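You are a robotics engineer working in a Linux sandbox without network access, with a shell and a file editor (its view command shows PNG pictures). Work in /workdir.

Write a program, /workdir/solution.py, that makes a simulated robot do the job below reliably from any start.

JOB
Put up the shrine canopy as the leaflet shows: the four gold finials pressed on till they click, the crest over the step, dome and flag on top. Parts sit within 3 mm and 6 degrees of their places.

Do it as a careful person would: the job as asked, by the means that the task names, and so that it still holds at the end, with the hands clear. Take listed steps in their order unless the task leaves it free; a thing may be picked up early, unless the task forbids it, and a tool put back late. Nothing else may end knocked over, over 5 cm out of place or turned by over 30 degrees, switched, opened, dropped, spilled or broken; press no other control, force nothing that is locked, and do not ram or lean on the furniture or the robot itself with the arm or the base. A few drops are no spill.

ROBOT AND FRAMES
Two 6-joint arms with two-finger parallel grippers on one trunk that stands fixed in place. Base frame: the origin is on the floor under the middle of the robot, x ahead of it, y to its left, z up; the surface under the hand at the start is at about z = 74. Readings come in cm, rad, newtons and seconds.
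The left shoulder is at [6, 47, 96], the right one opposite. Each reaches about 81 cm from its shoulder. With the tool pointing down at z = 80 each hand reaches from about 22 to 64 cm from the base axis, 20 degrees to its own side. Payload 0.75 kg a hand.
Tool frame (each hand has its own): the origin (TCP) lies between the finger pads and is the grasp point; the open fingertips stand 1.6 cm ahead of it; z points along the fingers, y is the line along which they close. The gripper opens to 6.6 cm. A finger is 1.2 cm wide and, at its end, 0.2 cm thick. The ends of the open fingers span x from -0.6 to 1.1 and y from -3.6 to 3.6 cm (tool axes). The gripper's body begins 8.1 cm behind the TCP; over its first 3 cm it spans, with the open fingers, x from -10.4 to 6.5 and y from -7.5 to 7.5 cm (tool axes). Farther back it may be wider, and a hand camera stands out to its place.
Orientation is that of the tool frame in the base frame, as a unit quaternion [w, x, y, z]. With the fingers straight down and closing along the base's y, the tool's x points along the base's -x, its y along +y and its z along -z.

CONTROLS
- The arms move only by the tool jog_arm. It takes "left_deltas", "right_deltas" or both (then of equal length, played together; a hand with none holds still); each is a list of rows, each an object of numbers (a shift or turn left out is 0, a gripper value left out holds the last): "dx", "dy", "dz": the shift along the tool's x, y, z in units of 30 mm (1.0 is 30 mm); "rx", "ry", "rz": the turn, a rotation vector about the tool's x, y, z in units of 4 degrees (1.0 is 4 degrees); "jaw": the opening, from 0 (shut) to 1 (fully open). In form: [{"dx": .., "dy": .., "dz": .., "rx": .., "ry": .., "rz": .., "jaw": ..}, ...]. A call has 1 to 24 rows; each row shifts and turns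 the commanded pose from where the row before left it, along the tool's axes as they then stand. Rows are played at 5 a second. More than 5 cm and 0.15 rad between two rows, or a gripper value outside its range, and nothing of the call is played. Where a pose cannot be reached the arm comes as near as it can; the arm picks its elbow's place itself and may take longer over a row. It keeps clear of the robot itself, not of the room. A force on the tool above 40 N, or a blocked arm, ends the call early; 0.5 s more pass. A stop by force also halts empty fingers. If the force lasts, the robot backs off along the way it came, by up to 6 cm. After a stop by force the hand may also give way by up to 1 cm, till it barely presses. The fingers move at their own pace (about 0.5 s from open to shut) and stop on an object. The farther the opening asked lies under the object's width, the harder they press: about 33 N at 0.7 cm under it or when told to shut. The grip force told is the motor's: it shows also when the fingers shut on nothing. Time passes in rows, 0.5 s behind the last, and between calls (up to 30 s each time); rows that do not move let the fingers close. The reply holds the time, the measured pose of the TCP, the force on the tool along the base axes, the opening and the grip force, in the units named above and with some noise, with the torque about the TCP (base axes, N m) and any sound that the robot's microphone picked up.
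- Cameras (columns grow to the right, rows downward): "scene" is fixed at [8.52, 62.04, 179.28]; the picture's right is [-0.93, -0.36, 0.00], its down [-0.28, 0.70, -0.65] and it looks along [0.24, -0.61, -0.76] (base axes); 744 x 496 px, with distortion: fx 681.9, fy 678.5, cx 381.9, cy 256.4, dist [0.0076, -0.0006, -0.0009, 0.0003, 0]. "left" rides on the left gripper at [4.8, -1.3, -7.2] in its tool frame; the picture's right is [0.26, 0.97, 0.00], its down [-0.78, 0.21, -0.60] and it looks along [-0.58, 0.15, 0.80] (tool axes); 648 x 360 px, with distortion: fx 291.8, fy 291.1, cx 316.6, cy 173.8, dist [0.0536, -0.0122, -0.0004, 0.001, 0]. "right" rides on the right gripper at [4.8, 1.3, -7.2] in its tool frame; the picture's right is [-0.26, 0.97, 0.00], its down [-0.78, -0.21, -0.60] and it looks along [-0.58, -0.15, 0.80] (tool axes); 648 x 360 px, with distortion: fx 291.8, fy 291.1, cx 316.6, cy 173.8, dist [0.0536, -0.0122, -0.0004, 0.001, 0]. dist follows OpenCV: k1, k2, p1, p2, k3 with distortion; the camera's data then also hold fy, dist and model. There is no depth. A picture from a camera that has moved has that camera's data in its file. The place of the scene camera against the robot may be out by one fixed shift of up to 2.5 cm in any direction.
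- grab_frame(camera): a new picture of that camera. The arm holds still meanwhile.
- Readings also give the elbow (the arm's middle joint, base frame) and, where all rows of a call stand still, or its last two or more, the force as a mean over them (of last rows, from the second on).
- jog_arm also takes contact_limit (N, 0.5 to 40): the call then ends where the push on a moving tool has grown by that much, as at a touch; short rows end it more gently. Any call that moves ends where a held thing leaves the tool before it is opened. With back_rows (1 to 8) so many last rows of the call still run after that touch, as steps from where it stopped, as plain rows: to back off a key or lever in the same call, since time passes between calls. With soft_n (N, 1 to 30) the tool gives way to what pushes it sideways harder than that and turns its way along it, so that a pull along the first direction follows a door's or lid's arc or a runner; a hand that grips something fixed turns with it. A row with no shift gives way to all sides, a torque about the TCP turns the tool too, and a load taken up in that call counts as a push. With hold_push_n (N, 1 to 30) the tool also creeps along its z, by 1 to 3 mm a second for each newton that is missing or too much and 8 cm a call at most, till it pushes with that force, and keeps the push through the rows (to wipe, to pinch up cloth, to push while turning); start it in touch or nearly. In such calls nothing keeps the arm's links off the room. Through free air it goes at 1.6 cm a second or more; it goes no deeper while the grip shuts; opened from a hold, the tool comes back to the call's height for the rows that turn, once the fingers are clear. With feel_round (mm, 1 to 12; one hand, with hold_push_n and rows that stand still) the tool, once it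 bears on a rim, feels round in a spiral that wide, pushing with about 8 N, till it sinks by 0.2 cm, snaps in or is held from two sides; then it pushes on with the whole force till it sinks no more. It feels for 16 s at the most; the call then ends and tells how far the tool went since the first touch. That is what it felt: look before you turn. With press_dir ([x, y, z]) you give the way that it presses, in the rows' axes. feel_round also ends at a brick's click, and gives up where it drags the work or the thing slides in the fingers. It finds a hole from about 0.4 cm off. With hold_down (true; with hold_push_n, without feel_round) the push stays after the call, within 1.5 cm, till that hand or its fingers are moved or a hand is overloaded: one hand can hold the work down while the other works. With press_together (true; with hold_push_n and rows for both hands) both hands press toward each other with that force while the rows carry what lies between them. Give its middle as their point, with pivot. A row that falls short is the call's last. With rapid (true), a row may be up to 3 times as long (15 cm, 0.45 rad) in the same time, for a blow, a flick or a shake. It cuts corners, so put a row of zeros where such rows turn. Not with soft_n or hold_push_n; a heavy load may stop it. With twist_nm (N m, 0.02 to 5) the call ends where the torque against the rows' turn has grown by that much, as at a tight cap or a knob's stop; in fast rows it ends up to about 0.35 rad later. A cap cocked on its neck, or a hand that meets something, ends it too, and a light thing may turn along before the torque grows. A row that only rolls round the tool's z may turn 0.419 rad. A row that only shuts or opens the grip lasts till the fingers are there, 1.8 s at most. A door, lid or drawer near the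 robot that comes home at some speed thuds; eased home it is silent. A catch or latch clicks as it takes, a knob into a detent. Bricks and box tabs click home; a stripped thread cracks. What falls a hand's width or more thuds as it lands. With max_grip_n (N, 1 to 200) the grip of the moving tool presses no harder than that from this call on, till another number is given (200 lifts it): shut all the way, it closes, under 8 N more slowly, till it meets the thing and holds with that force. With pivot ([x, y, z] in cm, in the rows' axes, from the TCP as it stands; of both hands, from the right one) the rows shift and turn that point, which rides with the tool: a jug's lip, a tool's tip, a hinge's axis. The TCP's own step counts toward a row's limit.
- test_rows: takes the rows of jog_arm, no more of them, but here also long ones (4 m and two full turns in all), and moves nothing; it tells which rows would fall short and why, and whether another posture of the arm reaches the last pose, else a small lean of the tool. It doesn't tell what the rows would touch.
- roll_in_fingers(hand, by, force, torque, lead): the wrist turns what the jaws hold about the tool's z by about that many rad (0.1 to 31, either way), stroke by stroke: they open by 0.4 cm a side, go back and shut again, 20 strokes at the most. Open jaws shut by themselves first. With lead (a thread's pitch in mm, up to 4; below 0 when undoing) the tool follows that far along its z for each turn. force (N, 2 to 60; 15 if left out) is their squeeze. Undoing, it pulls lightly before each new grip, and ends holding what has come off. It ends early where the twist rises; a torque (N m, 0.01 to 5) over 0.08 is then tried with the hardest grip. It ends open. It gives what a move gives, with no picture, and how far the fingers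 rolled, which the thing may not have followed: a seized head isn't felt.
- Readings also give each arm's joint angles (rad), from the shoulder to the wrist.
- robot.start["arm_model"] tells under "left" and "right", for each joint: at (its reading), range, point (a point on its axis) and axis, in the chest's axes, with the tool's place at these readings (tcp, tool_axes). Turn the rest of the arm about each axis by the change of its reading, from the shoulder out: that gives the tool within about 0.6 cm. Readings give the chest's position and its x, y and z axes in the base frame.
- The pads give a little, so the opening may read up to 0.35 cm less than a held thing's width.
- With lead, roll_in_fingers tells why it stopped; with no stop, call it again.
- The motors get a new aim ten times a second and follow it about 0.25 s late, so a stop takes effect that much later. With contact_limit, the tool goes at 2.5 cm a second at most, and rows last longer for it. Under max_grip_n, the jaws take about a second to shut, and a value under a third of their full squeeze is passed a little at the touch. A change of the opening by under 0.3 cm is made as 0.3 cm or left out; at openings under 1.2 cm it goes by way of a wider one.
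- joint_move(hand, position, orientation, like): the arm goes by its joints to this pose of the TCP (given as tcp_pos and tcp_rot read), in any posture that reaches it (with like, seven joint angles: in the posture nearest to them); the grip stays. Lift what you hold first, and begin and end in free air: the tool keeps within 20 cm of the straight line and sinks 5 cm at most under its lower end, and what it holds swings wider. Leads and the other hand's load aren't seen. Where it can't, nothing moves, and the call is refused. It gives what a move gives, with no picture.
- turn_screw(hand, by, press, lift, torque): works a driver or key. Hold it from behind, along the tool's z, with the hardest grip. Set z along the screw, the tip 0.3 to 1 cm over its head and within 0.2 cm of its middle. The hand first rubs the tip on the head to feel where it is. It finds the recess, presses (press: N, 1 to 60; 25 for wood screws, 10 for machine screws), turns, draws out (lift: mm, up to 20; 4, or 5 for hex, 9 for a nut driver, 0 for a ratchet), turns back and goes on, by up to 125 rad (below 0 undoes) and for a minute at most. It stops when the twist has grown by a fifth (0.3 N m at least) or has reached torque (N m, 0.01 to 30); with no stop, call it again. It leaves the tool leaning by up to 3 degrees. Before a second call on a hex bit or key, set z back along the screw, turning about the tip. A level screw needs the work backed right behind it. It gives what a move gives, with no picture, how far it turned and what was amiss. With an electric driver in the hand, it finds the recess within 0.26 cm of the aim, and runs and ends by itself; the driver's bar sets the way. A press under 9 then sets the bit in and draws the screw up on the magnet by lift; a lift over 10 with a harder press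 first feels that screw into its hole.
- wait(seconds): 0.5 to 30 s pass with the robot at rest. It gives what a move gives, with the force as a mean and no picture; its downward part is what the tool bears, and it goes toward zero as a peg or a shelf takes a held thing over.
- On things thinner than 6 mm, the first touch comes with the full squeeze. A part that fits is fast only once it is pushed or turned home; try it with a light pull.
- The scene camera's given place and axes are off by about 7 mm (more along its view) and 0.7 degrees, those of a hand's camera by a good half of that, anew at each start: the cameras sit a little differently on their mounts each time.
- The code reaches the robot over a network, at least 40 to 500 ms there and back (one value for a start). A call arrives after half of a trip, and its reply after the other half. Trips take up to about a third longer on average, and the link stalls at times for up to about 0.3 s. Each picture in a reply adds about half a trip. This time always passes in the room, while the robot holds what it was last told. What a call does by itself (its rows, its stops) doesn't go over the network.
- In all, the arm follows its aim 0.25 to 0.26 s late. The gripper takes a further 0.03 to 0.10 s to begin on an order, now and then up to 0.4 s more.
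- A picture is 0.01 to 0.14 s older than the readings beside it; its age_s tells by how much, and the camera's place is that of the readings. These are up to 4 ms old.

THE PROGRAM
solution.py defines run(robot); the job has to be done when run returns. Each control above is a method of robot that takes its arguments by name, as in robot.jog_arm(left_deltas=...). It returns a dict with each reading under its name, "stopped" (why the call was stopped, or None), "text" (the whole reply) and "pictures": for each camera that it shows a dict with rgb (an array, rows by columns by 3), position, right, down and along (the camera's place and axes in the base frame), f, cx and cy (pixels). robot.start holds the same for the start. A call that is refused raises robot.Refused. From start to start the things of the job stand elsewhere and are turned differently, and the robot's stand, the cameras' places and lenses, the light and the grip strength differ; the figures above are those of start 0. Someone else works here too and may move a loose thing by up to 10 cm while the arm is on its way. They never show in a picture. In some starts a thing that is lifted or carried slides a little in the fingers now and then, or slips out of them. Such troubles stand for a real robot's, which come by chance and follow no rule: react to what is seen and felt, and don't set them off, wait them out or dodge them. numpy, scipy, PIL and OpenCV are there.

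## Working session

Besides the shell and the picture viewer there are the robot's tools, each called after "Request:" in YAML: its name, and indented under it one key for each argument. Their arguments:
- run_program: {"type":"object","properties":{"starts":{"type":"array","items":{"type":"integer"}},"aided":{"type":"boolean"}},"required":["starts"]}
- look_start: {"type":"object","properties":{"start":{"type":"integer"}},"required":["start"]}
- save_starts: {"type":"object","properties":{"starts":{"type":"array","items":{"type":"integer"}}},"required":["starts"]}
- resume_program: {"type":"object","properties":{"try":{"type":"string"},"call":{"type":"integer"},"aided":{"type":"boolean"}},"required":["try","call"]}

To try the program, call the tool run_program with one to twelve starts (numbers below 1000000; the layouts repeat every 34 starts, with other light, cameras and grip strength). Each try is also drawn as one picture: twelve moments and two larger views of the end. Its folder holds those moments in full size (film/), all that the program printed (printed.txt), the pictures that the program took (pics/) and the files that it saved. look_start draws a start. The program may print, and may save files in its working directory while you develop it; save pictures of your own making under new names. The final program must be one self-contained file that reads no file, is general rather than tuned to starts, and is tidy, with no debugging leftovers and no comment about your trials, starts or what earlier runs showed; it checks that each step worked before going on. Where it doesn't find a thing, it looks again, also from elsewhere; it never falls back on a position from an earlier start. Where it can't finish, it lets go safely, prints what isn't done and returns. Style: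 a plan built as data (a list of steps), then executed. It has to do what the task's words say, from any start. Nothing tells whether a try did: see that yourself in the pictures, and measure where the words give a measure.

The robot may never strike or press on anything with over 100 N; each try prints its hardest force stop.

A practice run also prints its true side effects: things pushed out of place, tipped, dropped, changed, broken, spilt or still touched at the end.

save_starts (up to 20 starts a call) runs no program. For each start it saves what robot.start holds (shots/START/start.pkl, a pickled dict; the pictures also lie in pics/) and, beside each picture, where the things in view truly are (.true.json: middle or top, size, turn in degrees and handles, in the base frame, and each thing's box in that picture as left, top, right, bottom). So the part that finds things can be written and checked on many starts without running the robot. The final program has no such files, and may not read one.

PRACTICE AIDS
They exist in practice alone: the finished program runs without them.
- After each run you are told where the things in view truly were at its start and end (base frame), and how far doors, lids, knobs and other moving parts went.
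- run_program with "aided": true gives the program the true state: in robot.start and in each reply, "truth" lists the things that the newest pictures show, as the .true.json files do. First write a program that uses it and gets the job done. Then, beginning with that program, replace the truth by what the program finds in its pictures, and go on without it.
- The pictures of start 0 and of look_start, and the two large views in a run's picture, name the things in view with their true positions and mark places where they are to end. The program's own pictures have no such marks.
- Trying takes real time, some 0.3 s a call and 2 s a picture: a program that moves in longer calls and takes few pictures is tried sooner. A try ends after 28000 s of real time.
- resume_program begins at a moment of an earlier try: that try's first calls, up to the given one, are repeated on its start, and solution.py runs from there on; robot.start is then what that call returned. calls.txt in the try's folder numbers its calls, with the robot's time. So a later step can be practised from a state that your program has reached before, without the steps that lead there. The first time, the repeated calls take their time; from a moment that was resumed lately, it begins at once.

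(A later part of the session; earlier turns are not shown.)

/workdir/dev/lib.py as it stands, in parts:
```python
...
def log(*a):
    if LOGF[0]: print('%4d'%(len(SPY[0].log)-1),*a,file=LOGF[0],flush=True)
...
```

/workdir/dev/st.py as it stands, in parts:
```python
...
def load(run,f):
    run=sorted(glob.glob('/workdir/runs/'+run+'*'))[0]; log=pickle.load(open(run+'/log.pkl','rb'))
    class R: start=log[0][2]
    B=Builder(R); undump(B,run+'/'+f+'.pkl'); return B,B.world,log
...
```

Request:
run_program:
  starts: [120,121,122,123,124,125,126,127,128,129,130,131]
  aided: true

```text
start 120: the program ran to its end; ended at 706 s after 464 calls; force stops 0; side effects: none; picture: runs/039_start120/film.png
truly, at the start (base frame, cm): canopy plinth middle [43.3, 2.9, 75.4], turned -87.0 degrees; pillar middle [45.9, 40.9, 82.4], turned -87.0 degrees; pillar middle [46.3, 35.3, 82.4], turned -87.0 degrees; pillar middle [46.6, 29.7, 82.4], turned -87.0 degrees; pillar middle [46.9, 24.1, 82.4], turned -87.0 degrees; back screen middle [53.4, 32.9, 80.7], turned -87.0 degrees; side railing middle [38.6, 38.0, 77.2], turned -87.0 degrees; side railing middle [39.3, 26.1, 77.2], turned -87.0 degrees; canopy roof middle [50.1, -27.0, 77.7], turned -87.0 degrees; dome middle [33.7, -11.9, 77.1], turned -87.0 degrees; saffron flag middle [56.1, -9.7, 74.4], turned 81.0 degrees; crest middle [35.9, -34.3, 77.6], turned -87.0 degrees; gold finial middle [31.5, 40.0, 77.7], turned -87.0 degrees; gold finial middle [31.8, 34.4, 77.7], turned -87.0 degrees; gold finial middle [32.1, 28.9, 77.7], turned -87.0 degrees; gold finial middle [32.4, 23.3, 77.7], turned -87.0 degrees
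truly, at the end (base frame, cm): canopy plinth middle [43.3, 2.8, 75.4], turned -87.0 degrees; pillar middle [45.9, 40.9, 82.4], turned -87.0 degrees; pillar middle [46.3, 35.3, 82.4], turned -87.0 degrees; pillar middle [46.6, 29.7, 82.4], turned -87.0 degrees; pillar middle [46.9, 24.1, 82.4], turned -87.0 degrees; back screen middle [53.4, 32.9, 80.7], turned -87.0 degrees; side railing middle [38.6, 38.0, 77.2], turned -87.0 degrees; side railing middle [39.3, 26.1, 77.2], turned -87.0 degrees; canopy roof middle [45.0, -24.2, 77.7], turned -88.0 degrees; dome middle [48.4, -47.0, 77.1], turned -145.0 degrees; saffron flag middle [56.1, -9.7, 74.4], turned 81.0 degrees; crest middle [35.9, -34.3, 77.6], turned -88.0 degrees; gold finial middle [31.5, 40.0, 77.7], turned -87.0 degrees; gold finial middle [31.8, 34.4, 77.7], turned -87.0 degrees; gold finial middle [32.1, 28.9, 77.7], turned -87.0 degrees; gold finial middle [32.4, 23.3, 77.7], turned -87.0 degrees
get the dome out of the way: the dome does not go in
draw the plinth within reach: the plinth is not where it was
draw the plinth within reach: the plinth is not where it was
draw the plinth within reach: the plinth is not where it was
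draw the plinth within reach: the plinth is not where it was
draw the plinth within reach: the plinth is not where it was
draw the plinth within reach: the plinth is not where it was
draw the plinth within reach: the plinth is not where it was
draw the plinth within reach: the plinth is not where it was
Not done: draw the plinth within reach, get the flag out of the way, get the dome out of the way, bring the screen within reach, back screen, put the tray back, right railing, left railing, back right pillar, back left pillar, front right pillar, front left pillar, see that the screen is still upright, roof, back right finial, press the back right finial home, front right finial, press the front right finial home, back left finial, press the back left finial home, front left finial, press the front left finial home, crest, dome, flag, look the shrine over

start 121: the program ran to its end; ended at 1166 s after 920 calls; force stops 0; side effects: none; picture: runs/039_start121/film.png
truly, at the start (base frame, cm): canopy plinth middle [44.4, -11.8, 75.4], turned -98.0 degrees; pillar middle [47.6, 24.7, 82.4], turned -93.0 degrees; pillar middle [47.2, 19.1, 82.4], turned -93.0 degrees; pillar middle [46.9, 13.5, 82.4], turned -93.0 degrees; pillar middle [46.6, 7.9, 82.4], turned -93.0 degrees; back screen middle [54.1, 15.9, 80.7], turned -93.0 degrees; side railing middle [39.9, 22.7, 77.2], turned -93.0 degrees; side railing middle [39.3, 10.7, 77.2], turned -93.0 degrees; canopy roof middle [44.6, -45.1, 77.7], turned -93.0 degrees; dome middle [28.8, -23.7, 77.1], turned 27.0 degrees; saffron flag middle [51.9, -28.2, 74.4], turned -98.0 degrees; crest middle [29.8, -50.9, 77.6], turned -93.0 degrees; gold finial middle [33.1, 25.5, 77.7], turned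 -93.0 degrees; gold finial middle [32.8, 19.9, 77.7], turned -93.0 degrees; gold finial middle [32.5, 14.3, 77.7], turned -93.0 degrees; gold finial middle [32.1, 8.7, 77.7], turned -93.0 degrees
truly, at the end (base frame, cm): canopy plinth middle [31.7, -6.8, 75.4], turned -91.0 degrees; pillar middle [38.6, 0.6, 83.2], turned -118.0 degrees; pillar middle [26.8, 0.7, 83.2], turned -124.0 degrees; pillar middle [38.4, -14.2, 83.2], turned 165.0 degrees; back screen middle [38.5, -6.9, 81.5], turned -91.0 degrees; side railing middle [32.7, 0.7, 78.0], turned -1.0 degrees; side railing middle [32.6, -14.2, 78.0], turned 179.0 degrees; canopy roof middle [32.6, -6.6, 90.7], turned -91.0 degrees; dome middle [32.5, -6.6, 94.3], turned 37.0 degrees; saffron flag middle [32.6, -8.0, 99.4], turned -89.0 degrees; crest middle [25.8, -6.5, 91.6], turned -91.0 degrees; gold finial middle [38.4, -14.2, 91.7], turned 29.0 degrees; gold finial middle [26.6, -14.1, 91.7], turned -17.0 degrees; gold finial middle [38.6, 0.6, 91.7], turned -136.0 degrees; gold finial middle [26.8, 0.7, 91.7], turned 58.0 degrees; roof board middle [39.7, -44.8, 75.0], turned -93.0 degrees
The shrine canopy is up.

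start 122: the program ran to its end; ended at 1120 s after 938 calls; force stops 0; side effects: none; picture: runs/039_start122/film.png
truly, at the start (base frame, cm): canopy plinth middle [49.3, -10.4, 75.4], turned -76.0 degrees; pillar middle [56.9, 28.1, 82.4], turned -91.0 degrees; pillar middle [56.8, 22.5, 82.4], turned -91.0 degrees; pillar middle [56.8, 16.9, 82.4], turned -91.0 degrees; pillar middle [56.7, 11.3, 82.4], turned -91.0 degrees; back screen middle [63.8, 19.7, 80.7], turned -91.0 degrees; side railing middle [49.3, 25.8, 77.2], turned -91.0 degrees; side railing middle [49.2, 13.8, 77.2], turned -91.0 degrees; canopy roof middle [58.6, -39.1, 77.7], turned -89.0 degrees; dome middle [34.6, -29.5, 77.1], turned 48.0 degrees; saffron flag middle [65.2, -16.5, 74.4], turned -165.0 degrees; crest middle [44.3, -46.0, 77.6], turned -89.0 degrees; gold finial middle [42.4, 28.3, 77.7], turned -91.0 degrees; gold finial middle [42.3, 22.7, 77.7], turned -91.0 degrees; gold finial middle [42.3, 17.1, 77.7], turned -91.0 degrees; gold finial middle [42.2, 11.5, 77.7], turned -91.0 degrees
truly, at the end (base frame, cm): canopy plinth middle [41.2, -3.8, 75.4], turned -91.0 degrees; pillar middle [48.1, 3.4, 83.2], turned -120.0 degrees; pillar middle [36.0, -11.1, 83.2], turned -120.0 degrees; pillar middle [47.9, -11.3, 83.2], turned -136.0 degrees; back screen middle [48.0, -3.9, 81.5], turned -91.0 degrees; side railing middle [42.0, -11.2, 78.0], turned 179.0 degrees; side railing middle [42.2, 3.6, 78.0], turned -1.0 degrees; canopy roof middle [42.0, -3.8, 90.7], turned -91.0 degrees; dome middle [42.0, -3.8, 94.3], turned 20.0 degrees; saffron flag middle [42.0, -5.2, 99.4], turned -89.0 degrees; crest middle [35.2, -3.8, 91.6], turned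 -91.0 degrees; gold finial middle [47.9, -11.3, 91.7], turned 28.0 degrees; gold finial middle [36.0, -11.1, 91.7], turned 134.0 degrees; gold finial middle [48.1, 3.4, 91.7], turned -91.0 degrees; gold finial middle [36.3, 3.7, 91.7], turned 60.0 degrees; roof board middle [53.6, -39.2, 75.0], turned -89.0 degrees
The shrine canopy is up.

start 123: the program ran to its end; ended at 1080 s after 915 calls; force stops 0; side effects: none; picture: runs/039_start123/film.png
truly, at the start (base frame, cm): canopy plinth middle [46.2, -2.0, 75.4], turned -96.0 degrees; pillar middle [51.1, 34.7, 82.4], turned -90.0 degrees; pillar middle [51.1, 29.1, 82.4], turned -90.0 degrees; pillar middle [51.1, 23.5, 82.4], turned -90.0 degrees; pillar middle [51.1, 17.9, 82.4], turned -90.0 degrees; back screen middle [58.1, 26.3, 80.7], turned -90.0 degrees; side railing middle [43.6, 32.3, 77.2], turned -90.0 degrees; side railing middle [43.6, 20.3, 77.2], turned -90.0 degrees; canopy roof middle [50.6, -34.3, 77.7], turned -95.0 degrees; dome middle [41.3, -18.0, 77.1], turned -8.0 degrees; saffron flag middle [62.2, -11.9, 74.4], turned 25.0 degrees; crest middle [35.6, -39.6, 77.6], turned -95.0 degrees; gold finial middle [36.6, 34.7, 77.7], turned -90.0 degrees; gold finial middle [36.6, 29.1, 77.7], turned -90.0 degrees; gold finial middle [36.6, 23.5, 77.7], turned -90.0 degrees; gold finial middle [36.6, 17.9, 77.7], turned -90.0 degrees
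truly, at the end (base frame, cm): canopy plinth middle [34.5, 0.3, 75.4], turned -91.0 degrees; pillar middle [41.1, -7.2, 83.2], turned -151.0 degrees; pillar middle [29.4, -7.0, 83.2], turned -121.0 degrees; pillar middle [29.6, 7.8, 83.2], turned -121.0 degrees; back screen middle [41.4, 0.2, 81.5], turned -91.0 degrees; side railing middle [35.3, -7.1, 78.0], turned 0.0 degrees; canopy roof middle [35.3, 0.2, 90.7], turned -91.0 degrees; dome middle [35.4, 0.2, 94.3], turned 10.0 degrees; saffron flag middle [35.4, -1.2, 99.4], turned -89.0 degrees; crest middle [28.5, 0.2, 91.6], turned -91.0 degrees; gold finial middle [41.4, 7.6, 91.7], turned -136.0 degrees; gold finial middle [29.6, 7.8, 91.7], turned -122.0 degrees; gold finial middle [29.4, -7.0, 91.7], turned -164.0 degrees; gold finial middle [41.1, -7.2, 91.7], turned 13.0 degrees; roof board middle [45.6, -33.8, 75.0], turned -95.0 degrees; pillar board middle [47.1, 26.3, 75.3], turned -90.0 degrees
roof: the roof has moved
The shrine canopy is up.

start 124: the program ran to its end; ended at 1108 s after 918 calls; force stops 0; side effects: none; picture: runs/039_start124/film.png
truly, at the start (base frame, cm): canopy plinth middle [51.3, -0.2, 75.4], turned -84.0 degrees; pillar middle [52.1, 40.7, 82.4], turned -86.0 degrees; pillar middle [52.5, 35.1, 82.4], turned -86.0 degrees; pillar middle [52.9, 29.5, 82.4], turned -86.0 degrees; pillar middle [53.3, 23.9, 82.4], turned -86.0 degrees; back screen middle [59.7, 32.8, 80.7], turned -86.0 degrees; side railing middle [44.8, 37.7, 77.2], turned -86.0 degrees; side railing middle [45.7, 25.8, 77.2], turned -86.0 degrees; canopy roof middle [52.9, -26.6, 77.7], turned -97.0 degrees; dome middle [43.8, -50.7, 77.1], turned -155.0 degrees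; saffron flag middle [32.2, -26.9, 74.4], turned -49.0 degrees; crest middle [37.7, -31.3, 77.6], turned -97.0 degrees; gold finial middle [37.6, 39.6, 77.7], turned -86.0 degrees; gold finial middle [38.0, 34.0, 77.7], turned -86.0 degrees; gold finial middle [38.4, 28.4, 77.7], turned -86.0 degrees; gold finial middle [38.9, 22.8, 77.7], turned -86.0 degrees
truly, at the end (base frame, cm): canopy plinth middle [36.4, 0.3, 75.4], turned -91.0 degrees; pillar middle [43.3, 7.6, 83.2], turned -121.0 degrees; pillar middle [31.3, -7.1, 83.2], turned -122.0 degrees; pillar middle [31.5, 7.7, 83.2], turned -120.0 degrees; pillar middle [43.1, -7.2, 83.2], turned -150.0 degrees; side railing middle [37.4, 7.7, 78.0], turned -1.0 degrees; canopy roof middle [37.3, 0.2, 90.7], turned -91.0 degrees; dome middle [37.3, 0.2, 94.3], turned -51.0 degrees; saffron flag middle [37.4, -1.1, 99.4], turned -89.0 degrees; crest middle [30.4, 0.2, 91.6], turned -90.0 degrees; gold finial middle [43.1, -7.2, 91.7], turned -16.0 degrees; gold finial middle [43.3, 7.6, 91.7], turned -120.0 degrees; gold finial middle [31.5, 7.7, 91.7], turned -120.0 degrees; gold finial middle [31.3, -7.1, 91.7], turned -151.0 degrees; pillar board middle [48.6, 32.0, 75.3], turned -86.0 degrees; roof board middle [47.9, -26.0, 75.0], turned -97.0 degrees
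back left finial: an arm fell short of its aim
The shrine canopy is up.

start 125: the program ran to its end; ended at 1507 s after 1153 calls; force stops 0; side effects: none; picture: runs/039_start125/film.png
truly, at the start (base frame, cm): canopy plinth middle [50.0, -31.4, 75.4], turned -78.0 degrees; pillar middle [52.0, 9.1, 82.4], turned -88.0 degrees; pillar middle [52.2, 3.5, 82.4], turned -88.0 degrees; pillar middle [52.4, -2.1, 82.4], turned -88.0 degrees; pillar middle [52.6, -7.7, 82.4], turned -88.0 degrees; back screen middle [59.3, 0.9, 80.7], turned -88.0 degrees; side railing middle [44.6, 6.4, 77.2], turned -88.0 degrees; side railing middle [45.0, -5.6, 77.2], turned -88.0 degrees; canopy roof middle [51.4, -57.0, 77.7], turned -89.0 degrees; dome middle [33.0, -31.6, 77.1], turned 11.0 degrees; saffron flag middle [30.2, -40.7, 74.4], turned -165.0 degrees; crest middle [37.1, -63.9, 77.6], turned -89.0 degrees; gold finial middle [37.5, 8.5, 77.7], turned -88.0 degrees; gold finial middle [37.7, 2.9, 77.7], turned -88.0 degrees; gold finial middle [37.9, -2.7, 77.7], turned -88.0 degrees; gold finial middle [38.1, -8.3, 77.7], turned -88.0 degrees
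truly, at the end (base frame, cm): canopy plinth middle [35.3, -23.9, 75.4], turned -90.0 degrees; pillar middle [30.4, -16.5, 83.2], turned 167.0 degrees; pillar middle [30.3, -31.3, 83.2], turned 137.0 degrees; pillar middle [42.1, -31.4, 83.2], turned -61.0 degrees; back screen middle [42.1, -23.9, 81.5], turned -91.0 degrees; side railing middle [36.3, -16.5, 78.0], turned 179.0 degrees; side railing middle [36.2, -31.3, 78.0], turned 179.0 degrees; canopy roof middle [36.2, -24.0, 90.7], turned -90.0 degrees; dome middle [36.2, -24.0, 94.3], turned 128.0 degrees; saffron flag middle [36.2, -25.4, 99.4], turned -90.0 degrees; crest middle [29.4, -24.0, 91.6], turned -90.0 degrees; gold finial middle [30.4, -16.5, 91.7], turned -74.0 degrees; gold finial middle [30.3, -31.3, 91.7], turned -120.0 degrees; gold finial middle [42.1, -31.4, 91.7], turned -121.0 degrees; gold finial middle [42.1, -16.6, 91.7], turned -120.0 degrees; roof board middle [46.4, -57.2, 75.0], turned -89.0 degrees
get the dome out of the way: the dome is not where it was
The shrine canopy is up.

start 126: the program ran to its end; ended at 1319 s after 1017 calls; force stops 0; side effects: none; picture: runs/039_start126/film.png
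truly, at the start (base frame, cm): canopy plinth middle [51.0, -12.0, 75.4], turned -61.0 degrees; pillar middle [51.6, 24.4, 82.4], turned -92.0 degrees; pillar middle [51.4, 18.8, 82.4], turned -92.0 degrees; pillar middle [51.2, 13.2, 82.4], turned -92.0 degrees; pillar middle [50.9, 7.6, 82.4], turned -92.0 degrees; back screen middle [58.3, 15.7, 80.7], turned -92.0 degrees; side railing middle [44.1, 22.3, 77.2], turned -92.0 degrees; side railing middle [43.5, 10.3, 77.2], turned -92.0 degrees; canopy roof middle [53.3, -43.9, 77.7], turned -78.0 degrees; dome middle [33.0, -16.1, 77.1], turned 128.0 degrees; saffron flag middle [31.3, -52.3, 74.4], turned -69.0 degrees; crest middle [40.6, -53.5, 77.6], turned -78.0 degrees; gold finial middle [37.2, 25.0, 77.7], turned -92.0 degrees; gold finial middle [36.9, 19.4, 77.7], turned -92.0 degrees; gold finial middle [36.7, 13.8, 77.7], turned -92.0 degrees; gold finial middle [36.4, 8.2, 77.7], turned -92.0 degrees
truly, at the end (base frame, cm): canopy plinth middle [35.5, -7.4, 75.4], turned -91.0 degrees; pillar middle [42.3, -0.1, 83.2], turned -105.0 degrees; pillar middle [30.4, -14.8, 83.2], turned -76.0 degrees; pillar middle [30.6, 0.0, 83.2], turned -122.0 degrees; pillar middle [42.2, -14.9, 83.2], turned 148.0 degrees; back screen middle [42.3, -7.5, 81.5], turned -91.0 degrees; side railing middle [36.3, -14.8, 78.0], turned 179.0 degrees; side railing middle [36.5, 0.0, 78.0], turned 0.0 degrees; canopy roof middle [36.4, -7.4, 90.7], turned -90.0 degrees; dome middle [36.4, -7.4, 94.3], turned 114.0 degrees; saffron flag middle [36.4, -8.8, 99.4], turned -90.0 degrees; crest middle [29.5, -7.5, 91.6], turned -90.0 degrees; gold finial middle [30.4, -14.8, 91.7], turned -151.0 degrees; gold finial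 middle [42.3, -0.1, 91.7], turned -61.0 degrees; gold finial middle [42.2, -14.9, 91.7], turned -105.0 degrees; gold finial middle [30.6, 0.0, 91.7], turned -90.0 degrees
The shrine canopy is up.

start 127: the program ran to its end; ended at 1235 s after 954 calls; force stops 0; side effects: none; picture: runs/039_start127/film.png
truly, at the start (base frame, cm): canopy plinth middle [50.4, -18.7, 75.4], turned -121.0 degrees; pillar middle [51.5, 18.3, 82.4], turned -91.0 degrees; pillar middle [51.4, 12.7, 82.4], turned -91.0 degrees; pillar middle [51.3, 7.1, 82.4], turned -91.0 degrees; pillar middle [51.3, 1.5, 82.4], turned -91.0 degrees; back screen middle [58.4, 9.8, 80.7], turned -91.0 degrees; side railing middle [43.9, 16.0, 77.2], turned -91.0 degrees; side railing middle [43.8, 4.0, 77.2], turned -91.0 degrees; canopy roof middle [52.7, -49.5, 77.7], turned -93.0 degrees; dome middle [32.8, -31.0, 77.1], turned -169.0 degrees; saffron flag middle [32.8, -42.7, 75.2], turned 25.0 degrees; crest middle [37.9, -55.4, 77.6], turned -93.0 degrees; gold finial middle [37.0, 18.5, 77.7], turned -91.0 degrees; gold finial middle [36.9, 12.9, 77.7], turned -91.0 degrees; gold finial middle [36.8, 7.3, 77.7], turned -91.0 degrees; gold finial middle [36.8, 1.7, 77.7], turned -91.0 degrees
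truly, at the end (base frame, cm): canopy plinth middle [35.6, -13.5, 75.4], turned -92.0 degrees; pillar middle [42.6, -6.4, 83.2], turned -120.0 degrees; pillar middle [30.8, -6.1, 83.2], turned -121.0 degrees; pillar middle [30.4, -20.9, 83.2], turned 148.0 degrees; pillar middle [42.2, -21.1, 83.2], turned -62.0 degrees; back screen middle [42.4, -13.7, 81.5], turned -92.0 degrees; side railing middle [36.6, -6.2, 78.0], turned -1.0 degrees; side railing middle [36.4, -20.9, 78.0], turned 178.0 degrees; canopy roof middle [36.4, -13.6, 90.7], turned -92.0 degrees; dome middle [36.4, -13.6, 94.3], turned -73.0 degrees; saffron flag middle [36.4, -14.9, 99.4], turned -92.0 degrees; crest middle [29.6, -13.5, 91.6], turned -91.0 degrees; gold finial middle [30.4, -20.9, 91.7], turned -120.0 degrees; gold finial middle [42.2, -21.1, 91.7], turned -107.0 degrees; gold finial middle [42.6, -6.4, 91.7], turned -61.0 degrees; roof board middle [47.8, -49.2, 75.0], turned -93.0 degrees
right railing: the railing does not sit in its place
The shrine canopy is up.

start 128: the program ran to its end; ended at 1381 s after 954 calls; force stops 0; side effects: none; picture: runs/039_start128/film.png
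truly, at the start (base frame, cm): canopy plinth middle [48.0, -10.3, 75.4], turned -104.0 degrees; pillar middle [54.0, 27.0, 82.4], turned -104.0 degrees; pillar middle [52.7, 21.5, 82.4], turned -104.0 degrees; pillar middle [51.4, 16.1, 82.4], turned -104.0 degrees; pillar middle [50.1, 10.6, 82.4], turned -104.0 degrees; back screen middle [58.9, 17.2, 80.7], turned -104.0 degrees; side railing middle [46.2, 26.4, 77.2], turned -104.0 degrees; side railing middle [43.4, 14.7, 77.2], turned -104.0 degrees; canopy roof middle [53.9, -36.7, 77.7], turned -86.0 degrees; dome middle [29.3, -28.5, 77.1], turned 81.0 degrees; saffron flag middle [34.4, -43.8, 75.5], turned 5.0 degrees; crest middle [39.9, -44.2, 77.6], turned -86.0 degrees; gold finial middle [39.9, 30.4, 77.7], turned -104.0 degrees; gold finial middle [38.6, 24.9, 77.7], turned -104.0 degrees; gold finial middle [37.3, 19.5, 77.7], turned -104.0 degrees; gold finial middle [36.0, 14.0, 77.7], turned -104.0 degrees
truly, at the end (base frame, cm): canopy plinth middle [36.9, -3.7, 75.4], turned -91.0 degrees; pillar middle [31.7, -10.9, 83.2], turned -136.0 degrees; pillar middle [43.6, -11.2, 83.2], turned 179.0 degrees; back screen middle [43.7, -3.9, 81.5], turned -91.0 degrees; side railing middle [37.7, -11.1, 78.0], turned 179.0 degrees; canopy roof middle [37.9, -3.6, 90.7], turned -92.0 degrees; dome middle [37.9, -3.6, 94.3], turned 39.0 degrees; saffron flag middle [37.8, -5.1, 99.4], turned -93.0 degrees; gold finial middle [43.6, -11.2, 91.7], turned 59.0 degrees; gold finial middle [31.7, -10.9, 91.7], turned 134.0 degrees; gold finial middle [43.9, 3.6, 91.7], turned -122.0 degrees; roof board middle [48.9, -37.0, 75.0], turned -86.0 degrees
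The shrine canopy is up.

start 129: the program ran to its end; ended at 1266 s after 927 calls; force stops 0; side effects: none; picture: runs/039_start129/film.png
truly, at the start (base frame, cm): canopy plinth middle [49.9, -25.6, 75.4], turned -91.0 degrees; pillar middle [52.6, 9.3, 82.4], turned -96.0 degrees; pillar middle [52.0, 3.7, 82.4], turned -96.0 degrees; pillar middle [51.4, -1.9, 82.4], turned -96.0 degrees; pillar middle [50.9, -7.4, 82.4], turned -96.0 degrees; back screen middle [58.7, 0.2, 80.7], turned -96.0 degrees; side railing middle [44.9, 7.6, 77.2], turned -96.0 degrees; side railing middle [43.6, -4.3, 77.2], turned -96.0 degrees; canopy roof middle [51.5, -54.4, 77.7], turned -69.0 degrees; dome middle [35.1, -29.2, 77.1], turned 110.0 degrees; saffron flag middle [32.9, -57.9, 78.1], turned 77.0 degrees; crest middle [40.4, -65.8, 77.6], turned -69.0 degrees; gold finial middle [38.2, 10.7, 77.7], turned -96.0 degrees; gold finial middle [37.6, 5.2, 77.7], turned -96.0 degrees; gold finial middle [37.0, -0.4, 77.7], turned -96.0 degrees; gold finial middle [36.4, -6.0, 77.7], turned -96.0 degrees
truly, at the end (base frame, cm): canopy plinth middle [35.7, -21.8, 75.4], turned -90.0 degrees; pillar middle [30.6, -29.3, 83.2], turned 136.0 degrees; pillar middle [42.5, -29.3, 83.2], turned -75.0 degrees; back screen middle [42.5, -21.9, 81.5], turned -91.0 degrees; side railing middle [36.6, -29.2, 78.0], turned 180.0 degrees; canopy roof middle [36.6, -22.0, 90.7], turned -90.0 degrees; dome middle [36.6, -22.0, 94.3], turned 130.0 degrees; saffron flag middle [36.7, -23.3, 99.5], turned -89.0 degrees; crest middle [29.8, -22.0, 91.6], turned -89.0 degrees; gold finial middle [42.5, -14.5, 91.7], turned -105.0 degrees; gold finial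 middle [42.5, -29.3, 91.7], turned -120.0 degrees; gold finial middle [30.6, -29.3, 91.7], turned 179.0 degrees; roof board middle [46.8, -56.2, 75.0], turned -69.0 degrees
look the shrine over: the flag is not where it was
The shrine canopy is up.

start 130: the program ran to its end; ended at 1157 s after 967 calls; force stops 0; side effects: none; picture: runs/039_start130/film.png
truly, at the start (base frame, cm): canopy plinth middle [46.1, -6.7, 75.4], turned -84.0 degrees; pillar middle [47.5, 29.0, 82.4], turned -92.0 degrees; pillar middle [47.4, 23.4, 82.4], turned -92.0 degrees; pillar middle [47.2, 17.8, 82.4], turned -92.0 degrees; pillar middle [47.1, 12.2, 82.4], turned -92.0 degrees; back screen middle [54.3, 20.4, 80.7], turned -92.0 degrees; side railing middle [40.0, 26.8, 77.2], turned -92.0 degrees; side railing middle [39.7, 14.8, 77.2], turned -92.0 degrees; canopy roof middle [48.9, -40.8, 77.7], turned -100.0 degrees; dome middle [42.4, -21.4, 77.1], turned 180.0 degrees; saffron flag middle [36.7, -13.9, 74.4], turned -2.0 degrees; crest middle [33.5, -44.8, 77.6], turned -100.0 degrees; gold finial middle [33.1, 29.4, 77.7], turned -92.0 degrees; gold finial middle [32.9, 23.8, 77.7], turned -92.0 degrees; gold finial middle [32.7, 18.2, 77.7], turned -92.0 degrees; gold finial middle [32.6, 12.6, 77.7], turned -92.0 degrees
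truly, at the end (base frame, cm): canopy plinth middle [32.4, -2.8, 75.4], turned -92.0 degrees; pillar middle [39.0, -10.4, 83.2], turned -105.0 degrees; pillar middle [39.4, 4.4, 83.2], turned -136.0 degrees; pillar middle [27.2, -10.1, 83.2], turned -151.0 degrees; pillar middle [27.7, 4.7, 83.2], turned -107.0 degrees; back screen middle [39.2, -3.0, 81.5], turned -92.0 degrees; side railing middle [33.1, -10.2, 78.0], turned 178.0 degrees; side railing middle [33.6, 4.5, 78.0], turned 179.0 degrees; canopy roof middle [33.3, -2.8, 90.7], turned -92.0 degrees; dome middle [33.3, -2.8, 94.3], turned 167.0 degrees; saffron flag middle [33.3, -4.2, 99.4], turned -90.0 degrees; crest middle [26.5, -2.5, 91.6], turned -91.0 degrees; gold finial middle [39.4, 4.4, 91.7], turned -106.0 degrees; gold finial middle [39.0, -10.4, 91.7], turned 133.0 degrees; gold finial middle [27.2, -10.1, 91.7], turned -167.0 degrees; gold finial middle [27.7, 4.7, 91.7], turned -167.0 degrees
The shrine canopy is up.

start 131: the program ran to its end; ended at 1622 s after 997 calls; force stops 0; side effects: none; picture: runs/039_start131/film.png
truly, at the start (base frame, cm): canopy plinth middle [55.6, -4.0, 75.4], turned -76.0 degrees; pillar middle [61.0, 33.9, 82.4], turned -90.0 degrees; pillar middle [61.0, 28.3, 82.4], turned -90.0 degrees; pillar middle [61.0, 22.7, 82.4], turned -90.0 degrees; pillar middle [61.0, 17.1, 82.4], turned -90.0 degrees; back screen middle [68.0, 25.5, 80.7], turned -90.0 degrees; side railing middle [53.5, 31.5, 77.2], turned -90.0 degrees; side railing middle [53.5, 19.5, 77.2], turned -90.0 degrees; canopy roof middle [64.5, -30.8, 77.7], turned -84.0 degrees; dome middle [39.8, -34.9, 77.1], turned -122.0 degrees; saffron flag middle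 [54.6, -49.0, 74.4], turned 27.0 degrees; crest middle [50.8, -38.8, 77.6], turned -84.0 degrees; gold finial middle [46.5, 33.9, 77.7], turned -90.0 degrees; gold finial middle [46.5, 28.3, 77.7], turned -90.0 degrees; gold finial middle [46.5, 22.7, 77.7], turned -90.0 degrees; gold finial middle [46.5, 17.1, 77.7], turned -90.0 degrees
truly, at the end (base frame, cm): canopy plinth middle [46.3, -0.5, 75.4], turned -93.0 degrees; pillar middle [40.9, -7.7, 83.2], turned -137.0 degrees; pillar middle [41.6, 7.1, 83.2], turned -110.0 degrees; side railing middle [46.9, -7.9, 78.0], turned 177.0 degrees; side railing middle [47.6, 6.9, 78.0], turned 177.0 degrees; canopy roof middle [47.1, -0.6, 90.7], turned -92.0 degrees; dome middle [47.1, -0.6, 94.3], turned 17.0 degrees; saffron flag middle [47.1, -2.0, 99.4], turned -90.0 degrees; crest middle [40.3, -0.4, 91.6], turned -92.0 degrees; gold finial middle [52.8, -8.2, 91.7], turned 28.0 degrees; gold finial middle [40.9, -7.7, 91.7], turned -47.0 degrees
The shrine canopy is up.
```

```bash
cd /workdir && python3 dev/sum.py 039 | cut -c1-200 | grep "##"; cut -c1-200 runs/039_start120/log.txt | head -90
```

```text
## 039_start120 464 END t 705.4 cpu 189 bad,flagyaw (['pillar[-13.7   9.7  -0.8]', 'pillar[-13.7  -2.1  -0.8]', 'pillar[-28.5   9.7  -0.8]', 'pillar[-28.5  -2.1  -0.8]', 'finial[-13.6  -4.8 -14. ]', '
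## 039_start121 920 END t 1165.8 cpu 192 bad,flagyaw ([], 2.0)
## 039_start122 938 END t 1119.8 cpu 206 bad,flagyaw ([], 2.0)
## 039_start123 915 END t 1080.2 cpu 227 bad,flagyaw (['pillar[-0.  11.8  0. ]'], 2.0)
## 039_start124 918 END t 1108.2 cpu 195 bad,flagyaw ([], 2.0)
## 039_start125 1153 END t 1506.8 cpu 249 bad,flagyaw ([], 0.0)
## 039_start126 1017 END t 1319.2 cpu 213 bad,flagyaw ([], 1.0)
## 039_start127 954 END t 1234.6 cpu 215 bad,flagyaw ([], 0.0)
## 039_start128 954 END t 1381.3 cpu 196 bad,flagyaw ([], -2.0)
## 039_start129 927 END t 1265.5 cpu 232 bad,flagyaw ([], 1.0)
## 039_start130 967 END t 1157.1 cpu 213 bad,flagyaw ([], 2.0)
## 039_start131 997 END t 1621.7 cpu 194 bad,flagyaw ([], 3.0)
   0 == find the parts t 0.0 cpu 1
  50    confirm parts tray True 208/445 [42.11 26.82 74.02] rel None
  65    confirm parts tray True 488/672 [42.98 25.12 74.  ] rel None
  84    confirm flag True 87/94 [ 53.22 -10.25  74.99] rel None
  91    confirm dome False 0/64 [ 48.66 -27.35  79.48] rel None
 145    relocated dome [96 96] [ 33.41 -11.82  75.36] 0.9705300296580729
 151    confirm dome True 95/95 [ 33.43 -11.78  75.36] rel None
 151 == get the flag out of the way t 262.8 cpu 98
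 151 [('parts tray', array([42.86, 32.54, 74.03]), -87), ('roof tray', array([ 44.91, -27.05,  74.06]), -87), ('plinth', array([43.8 ,  3.06, 74.05]), -87), ('dome', array([ 33.43, -11.78,  75.36]), -
 151 == get the dome out of the way t 262.8 cpu 143
 151 dome right 20 0.0 [0. 0. 6.]
 155       close 5.0 True [-0.04  0.01 -0.11] [9.7, 11.4, -2.7]
 156       close 2.0 True [0.04 0.01 0.16] [2.3, 3.5, 3.7]
 159       close 0 True [-0.03 -0.01 -0.09] [1.8, 2.9, 4.9]
 174    tip [0.24 0.02 2.86] rot [ 0.42 -6.06 -1.19] [4.3, 6.4, -3.2] 53/67 71/96 14/28 92/96 [([35.2, -19.8, 81.9], 1)]
 177    tip [-0.47 -0.28  1.21] rot [-1.48  6.08 -0.34] [-10.3, -7.2, -0.3] 62/69 48/58 5/27 72/76 [([35.1, -19.9, 80.2], 7)]
 183    tip [0.17 0.19 0.08] rot [-1.74  5.87 -1.24] [-5.4, -3.3, 13.2] 56/72 58/62 9/24 38/39 [([35.8, -19.6, 79.1], 6)]
 187    tip [0.03 0.02 1.06] rot [ 0.01  0.12 -0.21] [9.7, 8.1, -4.2] 68/73 69/77 15/31 73/79 [([35.3, -19.7, 80.1], 0)]
 191    tip [-0.02  0.   -0.16] rot [-0.29 -0.21 -0.34] [1.9, 2.0, 11.8] 67/72 52/59 14/30 60/61 [([35.3, -19.7, 78.9], 0)]
 196    tip [-0.01  0.03  1.7 ] rot [-0.22 -0.21 -0.62] [0.0, 0.8, -7.7] 64/73 66/78 15/30 61/64 [([35.3, -19.7, 80.8], 0)]
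 199    tip [0.07 0.07 1.27] rot [ 0.17 -0.45 -0.16] [1.9, 2.3, 4.6] 63/71 75/83 18/31 50/55 [([35.3, -19.7, 80.3], 1)]
 204    tip [ 0.06  0.1  -0.16] rot [ 0.28 -0.71 -0.47] [1.9, 2.0, 11.1] 71/75 64/71 15/31 43/45 [([35.3, -19.7, 78.9], 0)]
 208    tip [ 0.07 -0.09  1.21] rot [-0.21 -0.19 -0.33] [-5.9, -3.8, 2.3] 65/70 69/78 21/38 52/58 [([35.3, -20.0, 80.2], 0)]
 213    tip [ 0.07  0.15 -0.16] rot [ 0.28 -0.48 -0.23] [1.9, 1.9, 11.2] 68/75 60/64 20/36 42/45 [([35.3, -19.8, 78.9], 0)]
 217    tip [ 0.03 -0.14  1.12] rot [-0.18 -0.07 -0.17] [-9.3, -8.1, 0.0] 67/73 65/75 12/27 49/54 [([35.4, -19.7, 80.2], 0)]
 223    tip [-0.06 -0.07 -0.17] rot [ 0.27 -0.68 -0.13] [2.0, 1.5, 12.7] 71/75 62/67 18/34 43/44 [([35.3, -19.7, 78.9], 1)]
 227    tip [0.17 0.16 1.37] rot [ 0.25 -0.49  0.14] [-3.1, -3.0, 2.5] 68/74 70/81 18/34 51/54 [([35.2, -19.6, 80.4], 0)]
 232    tip [ 0.06  0.04 -0.16] rot [ 0.72 -1.08  0.26] [3.4, 2.0, 10.4] 74/79 53/61 16/31 39/42 [([35.1, -19.7, 78.9], 1)]
 237    tip [0.01 0.04 1.8 ] rot [ 0.83 -1.16  0.53] [1.4, 0.9, -7.4] 65/75 81/90 15/30 93/95 [([35.1, -19.7, 80.9], 2)]
 240    tip [-0.09 -0.02  1.12] rot [-0.22 -0.11  0.06] [-9.8, -7.9, -0.4] 67/77 76/86 12/27 79/83 [([35.3, -19.9, 80.2], 0)]
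 246    tip [ 0.    0.13 -0.12] rot [0.11 0.21 0.1 ] [4.0, 5.5, 13.8] 67/75 60/71 11/28 65/66 [([35.4, -19.8, 78.9], 1)]
 250    tip [-0.04 -0.1   1.05] rot [-0.26  0.4   0.11] [-8.8, -9.1, 2.0] 64/73 72/83 11/28 75/79 [([35.3, -19.6, 80.1], 1)]
 256    tip [-0.01 -0.04 -0.13] rot [0.03 0.12 0.3 ] [1.8, 1.9, 12.4] 69/75 63/75 11/27 65/66 [([35.3, -19.5, 78.9], 0)]
 260    tip [0.09 0.02 1.31] rot [0.07 0.09 0.18] [10.2, 9.0, -3.1] 68/73 71/82 19/35 87/90 [([35.2, -19.9, 80.3], 0)]
 265    tip [ 0.07  0.07 -0.18] rot [ 0.63 -0.85  0.25] [5.6, 4.3, 10.1] 67/72 70/81 24/31 63/64 [([35.1, -19.8, 78.9], 1)]
 266 !! TROUBLE the dome does not go in | clear_way bring new seat run
 268    set_down right
 286    confirm dome True 93/93 [ 48.6  -46.81  75.43] rel None
 286 == draw the plinth within reach t 453.7 cpu 167
 286    draw plinth
 297       close 5.0 True [-0.13  0.05 -0.15] [-10.5, 11.6, 1.4]
 300       close 2.0 True [-0.04 -0.06 -0.15] [-12.3, 11.2, 1.0]
 303       close 0 True [0.16 0.13 0.58] [5.2, -5.0, 1.5]
 305 !! TROUBLE the plinth is not where it was | draw_plinth new draw grip
 315    confirm plinth True 107/130 [44.08  2.93 73.97] rel None
 315    draw plinth
 322       close 5.0 True [-0.03  0.09 -0.19] [-12.9, 11.4, 0.9]
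 323       close 2.0 True [-0.07  0.04 -0.04] [2.6, -2.6, 3.2]
 326       close 0 True [-0.02  0.01  0.58] [-7.5, 6.9, -0.9]
 328 !! TROUBLE the plinth is not where it was | draw_plinth new draw grip
 337    confirm plinth True 116/131 [44.06  2.92 73.94] rel None
 337    draw plinth
 343       close 5.0 True [-0.07 -0.29  0.12] [12.9, -10.9, -3.9]
 344       close 2.0 True [-0.05  0.02 -0.06] [-8.2, 7.6, 3.0]
 347       close 0 True [ 0.08 -0.01  0.59] [0.5, 0.2, -0.4]
 349 !! TROUBLE the plinth is not where it was | draw_plinth new draw grip
 358    confirm plinth True 113/135 [44.04  2.92 73.93] rel None
 358    draw plinth
 364       close 5.0 True [-0.09 -0.22  0.05] [11.5, -11.7, -3.9]
 367       close 2.0 True [0.19 0.06 0.04] [5.1, -3.9, 2.3]
 370       close 0 True [ 0.12 -0.07  0.59] [5.7, -4.5, -0.8]
 372 !! TROUBLE the plinth is not where it was | draw_plinth new draw grip
 381    confirm plinth True 115/133 [44.02  2.92 73.93] rel None
 381    draw plinth
 388       close 5.0 True [-0.03 -0.02 -0.03] [-11.5, 12.1, 1.0]
 389       close 2.0 True [-0.07 -0.01  0.08] [1.7, -2.0, 3.4]
 392       close 0 True [-0.03  0.04  0.62] [-6.2, 5.3, -1.6]
 394 !! TROUBLE the plinth is not where it was | draw_plinth new draw grip
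 403    confirm plinth True 124/135 [44.01  2.92 73.93] rel None
 403    draw plinth
 409       close 5.0 True [-0.01 -0.14  0.03] [11.0, -9.4, -4.5]
 411       close 2.0 True [-0.    0.03 -0.09] [-11.8, 11.0, 1.1]
 414       close 0 True [0.07 0.06 0.63] [-3.7, 1.5, -1.7]
 416 !! TROUBLE the plinth is not where it was | draw_plinth new draw grip
 425    confirm plinth True 116/132 [44.02  2.93 73.94] rel None
 425    draw plinth
 431       close 5.0 True [-0.02 -0.09  0.1 ] [11.0, -10.5, -4.1]
 432       close 2.0 True [-0.03  0.03 -0.14] [-11.1, 9.6, 2.3]
 435       close 0 True [0.14 0.07 0.61] [-2.6, 1.8, -1.8]
 437 !! TROUBLE the plinth is not where it was | draw_plinth new draw grip
 446    confirm plinth True 122/137 [44.01  2.93 73.94] rel None
 446    draw plinth
 452       close 5.0 True [ 0.22 -0.16  0.08] [9.2, -8.5, -4.1]
 453       close 2.0 True [-0.02 -0.01  0.03] [2.8, -3.3, 4.2]
 456       close 0 True [0.01 0.05 0.59] [4.1, -3.5, -2.0]
 458 !! TROUBLE the plinth is not where it was | draw_plinth new draw grip
 464 END t 705.4 cpu 189
```

View /workdir/runs/039_start120/film.png

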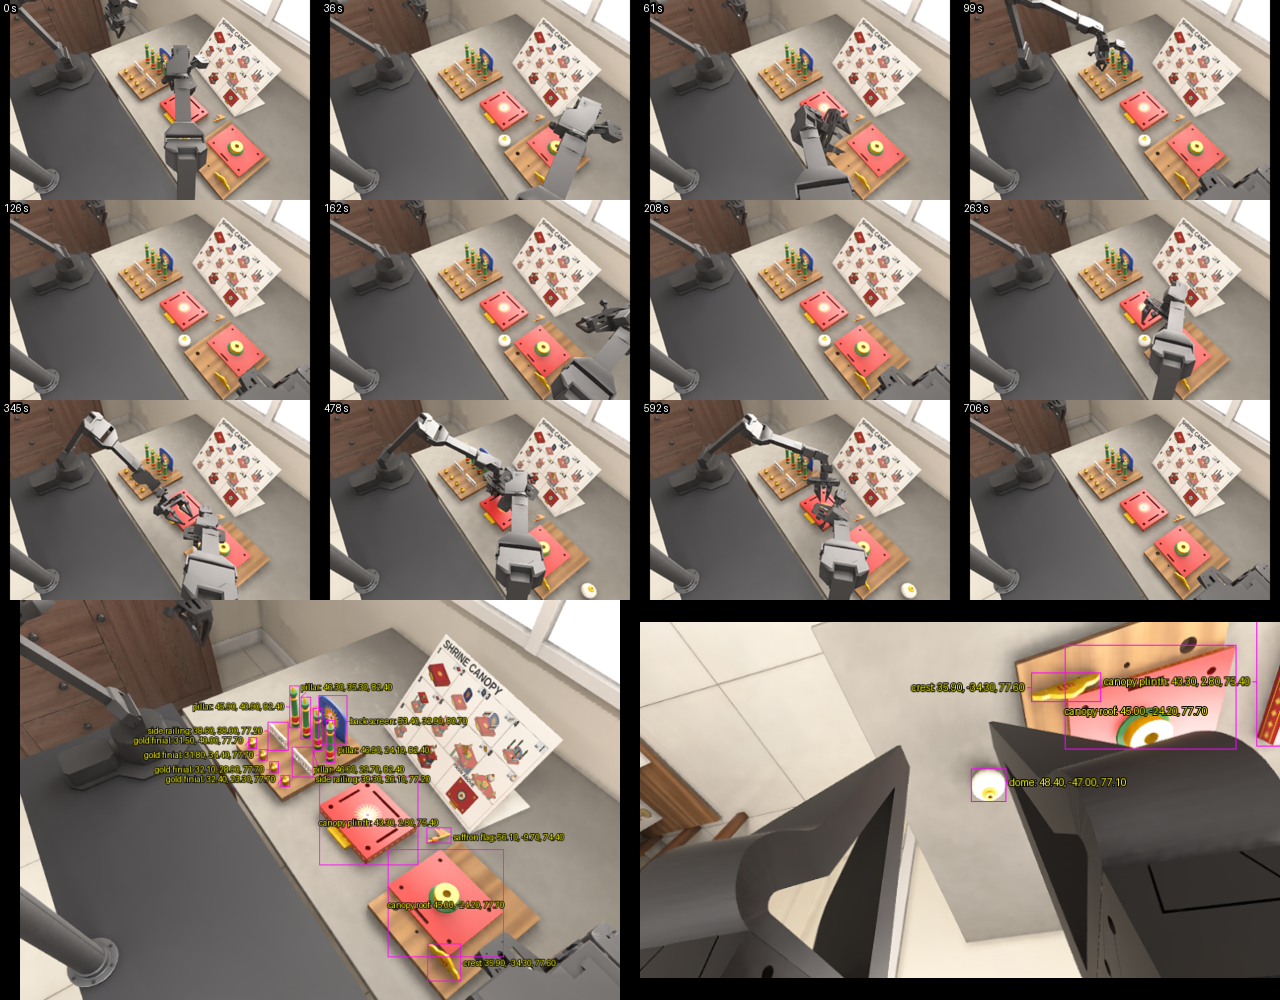

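```bash
cd /workdir && python3 - <<'EOF'
import pickle,numpy as np
P=pickle.load(open('/workdir/runs/039_start120/log.pkl','rb'))
last=None
for k,(n,a,r) in enumerate(P):
    f=[(t['centre']) for t in r.get('truth') or [] if t['name']=='canopy roof']
    if f and f!=last: print(k,n,f); last=f
for k in list(range(294,307))+list(range(322,330)):
    n,a,r=P[k]; h='left'
    if h+'_tcp_pos' in r: print(k,n,list(a)[0],r[h+'_tcp_pos'],r[h+'_tcp_rot'],r[h+'_contact_force'],r[h+'_finger_gap'],r[h+'_finger_force'])
EOF
grep -n "plinth" src/70_grasps.py src/20_shapes.py | cut -c1-220; grep -h -A3 "draw plinth" runs/039_start12[1-9]/log.txt | grep "close 0"; python3 tmp/z2.py 039_start120:plinth:0:301 039_start120:plinth:0:298 039_start120:plinth:0:324 039_start120:plinth:0:315
```

```text
0 start [[50.1, -27.0, 77.7]]
89 joint_move [[45.0, -24.2, 77.7]]
294 joint_move hand [43.83, 11.3, 83.18] [0.01, -0.042, 0.999, -0.014] [-10.5, 9.3, 2.0] 2.23 0.1
295 wait seconds [43.95, 11.2, 83.11] [0.011, -0.042, 0.999, -0.014] [-9.7, 10.5, 1.3] 2.23 0.1
297 jog_arm left_deltas [43.68, 10.58, 82.85] [-0.003, -0.046, 0.999, -0.014] [-10.5, 11.6, 1.4] 2.23 0.1
298 jog_arm left_deltas [43.59, 10.6, 79.97] [-0.004, -0.047, 0.999, -0.013] [1.9, -2.3, 5.1] 2.23 0.1
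299 jog_arm left_deltas [43.65, 10.72, 79.76] [-0.005, -0.045, 0.999, -0.012] [-3.3, 2.8, 3.4] 2.23 0.0
300 jog_arm left_deltas [43.73, 10.69, 79.85] [-0.004, -0.043, 0.999, -0.012] [-12.3, 11.2, 1.0] 2.23 0.1
302 jog_arm left_deltas [43.86, 10.53, 78.53] [0.001, -0.048, 0.999, -0.017] [5.1, -5.1, 13.9] 2.17 0.0
303 jog_arm left_deltas [43.87, 10.49, 78.57] [0.002, -0.05, 0.999, -0.017] [5.2, -5.0, 1.5] 2.25 0.5
304 jog_arm left_deltas [43.83, 10.48, 78.61] [0.0, -0.05, 0.999, -0.017] [-8.3, 7.1, -1.7] 0.0 20.9
305 jog_arm left_deltas [43.89, 10.53, 78.59] [0.002, -0.05, 0.999, -0.017] [3.1, -2.8, -0.1] 2.3 0.1
306 jog_arm left_deltas [43.96, 10.52, 83.49] [0.0, -0.049, 0.999, -0.015] [-0.8, 1.0, -7.3] 2.3 0.1
322 jog_arm left_deltas [43.81, 10.51, 82.81] [-0.001, -0.045, 0.999, -0.01] [-12.9, 11.4, 0.9] 2.3 0.0
323 jog_arm left_deltas [43.72, 10.59, 79.97] [-0.002, -0.045, 0.999, -0.011] [2.6, -2.6, 3.2] 2.3 0.1
325 jog_arm left_deltas [43.77, 10.53, 78.49] [0.001, -0.045, 0.999, -0.012] [2.1, -2.0, 14.6] 2.25 0.1
326 jog_arm left_deltas [43.75, 10.6, 78.55] [-0.002, -0.045, 0.999, -0.012] [-7.5, 6.9, -0.9] 2.3 0.1
327 jog_arm left_deltas [43.79, 10.64, 78.59] [-0.001, -0.045, 0.999, -0.011] [3.7, -4.7, -0.6] 0.0 23.7
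328 jog_arm left_deltas [43.77, 10.63, 78.59] [-0.001, -0.045, 0.999, -0.011] [3.9, -4.0, -1.0] 2.3 0.1
329 jog_arm left_deltas [43.87, 10.59, 83.48] [-0.003, -0.045, 0.999, -0.01] [-0.7, 0.7, -6.7] 2.3 0.1
src/70_grasps.py:4:# Two widths leave little room for the fingers: the wall between a slot and the plinth's edge, and the flag's collar.
src/70_grasps.py:8:    "plinth": [((x, y, PLINTH_TOP - 0.35), 1.35, WALL, sides, range(0, 41, 10), 0)
src/70_grasps.py:37:DEPTH = {"plinth": 0, "screen": 1.4, "railing": 1.4, "pillar": 1.4, "roof": 2.0,
src/20_shapes.py:120:    "plinth": box(-9.5, 9.5, -8, 8, 0, PLINTH_TOP - 0.01, ANY)
src/20_shapes.py:167:    "plinth": [], "dome": [], "flag": [],
src/20_shapes.py:169:BOARDS = ("parts tray", "roof tray", "plinth")
 122       close 0 True [-0.02 -0.    0.09] [3.0, 1.9, 3.4]
  81       close 0 True [-0.06  0.03  0.05] [-0.5, -0.4, 4.5]
  88       close 0 True [-0.04  0.05 -0.18] [-4.0, -4.0, 2.9]
  87       close 0 True [ 0.15 -0.04  0.08] [-9.5, -8.8, 6.3]
 230       close 0 True [-0.01 -0.04 -0.01] [1.8, 0.9, 4.0]
 125       close 0 True [ 0.11  0.12 -0.09] [7.1, 2.7, 4.3]
  86       close 0 True [ 0.02 -0.02  0.07] [-0.8, -0.7, 7.3]
  89       close 0 True [ 0.01 -0.02  0.03] [0.2, 1.8, 4.2]
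 134       close 0 True [ 0.   -0.01 -0.02] [-12.6, -4.4, 4.5]
```

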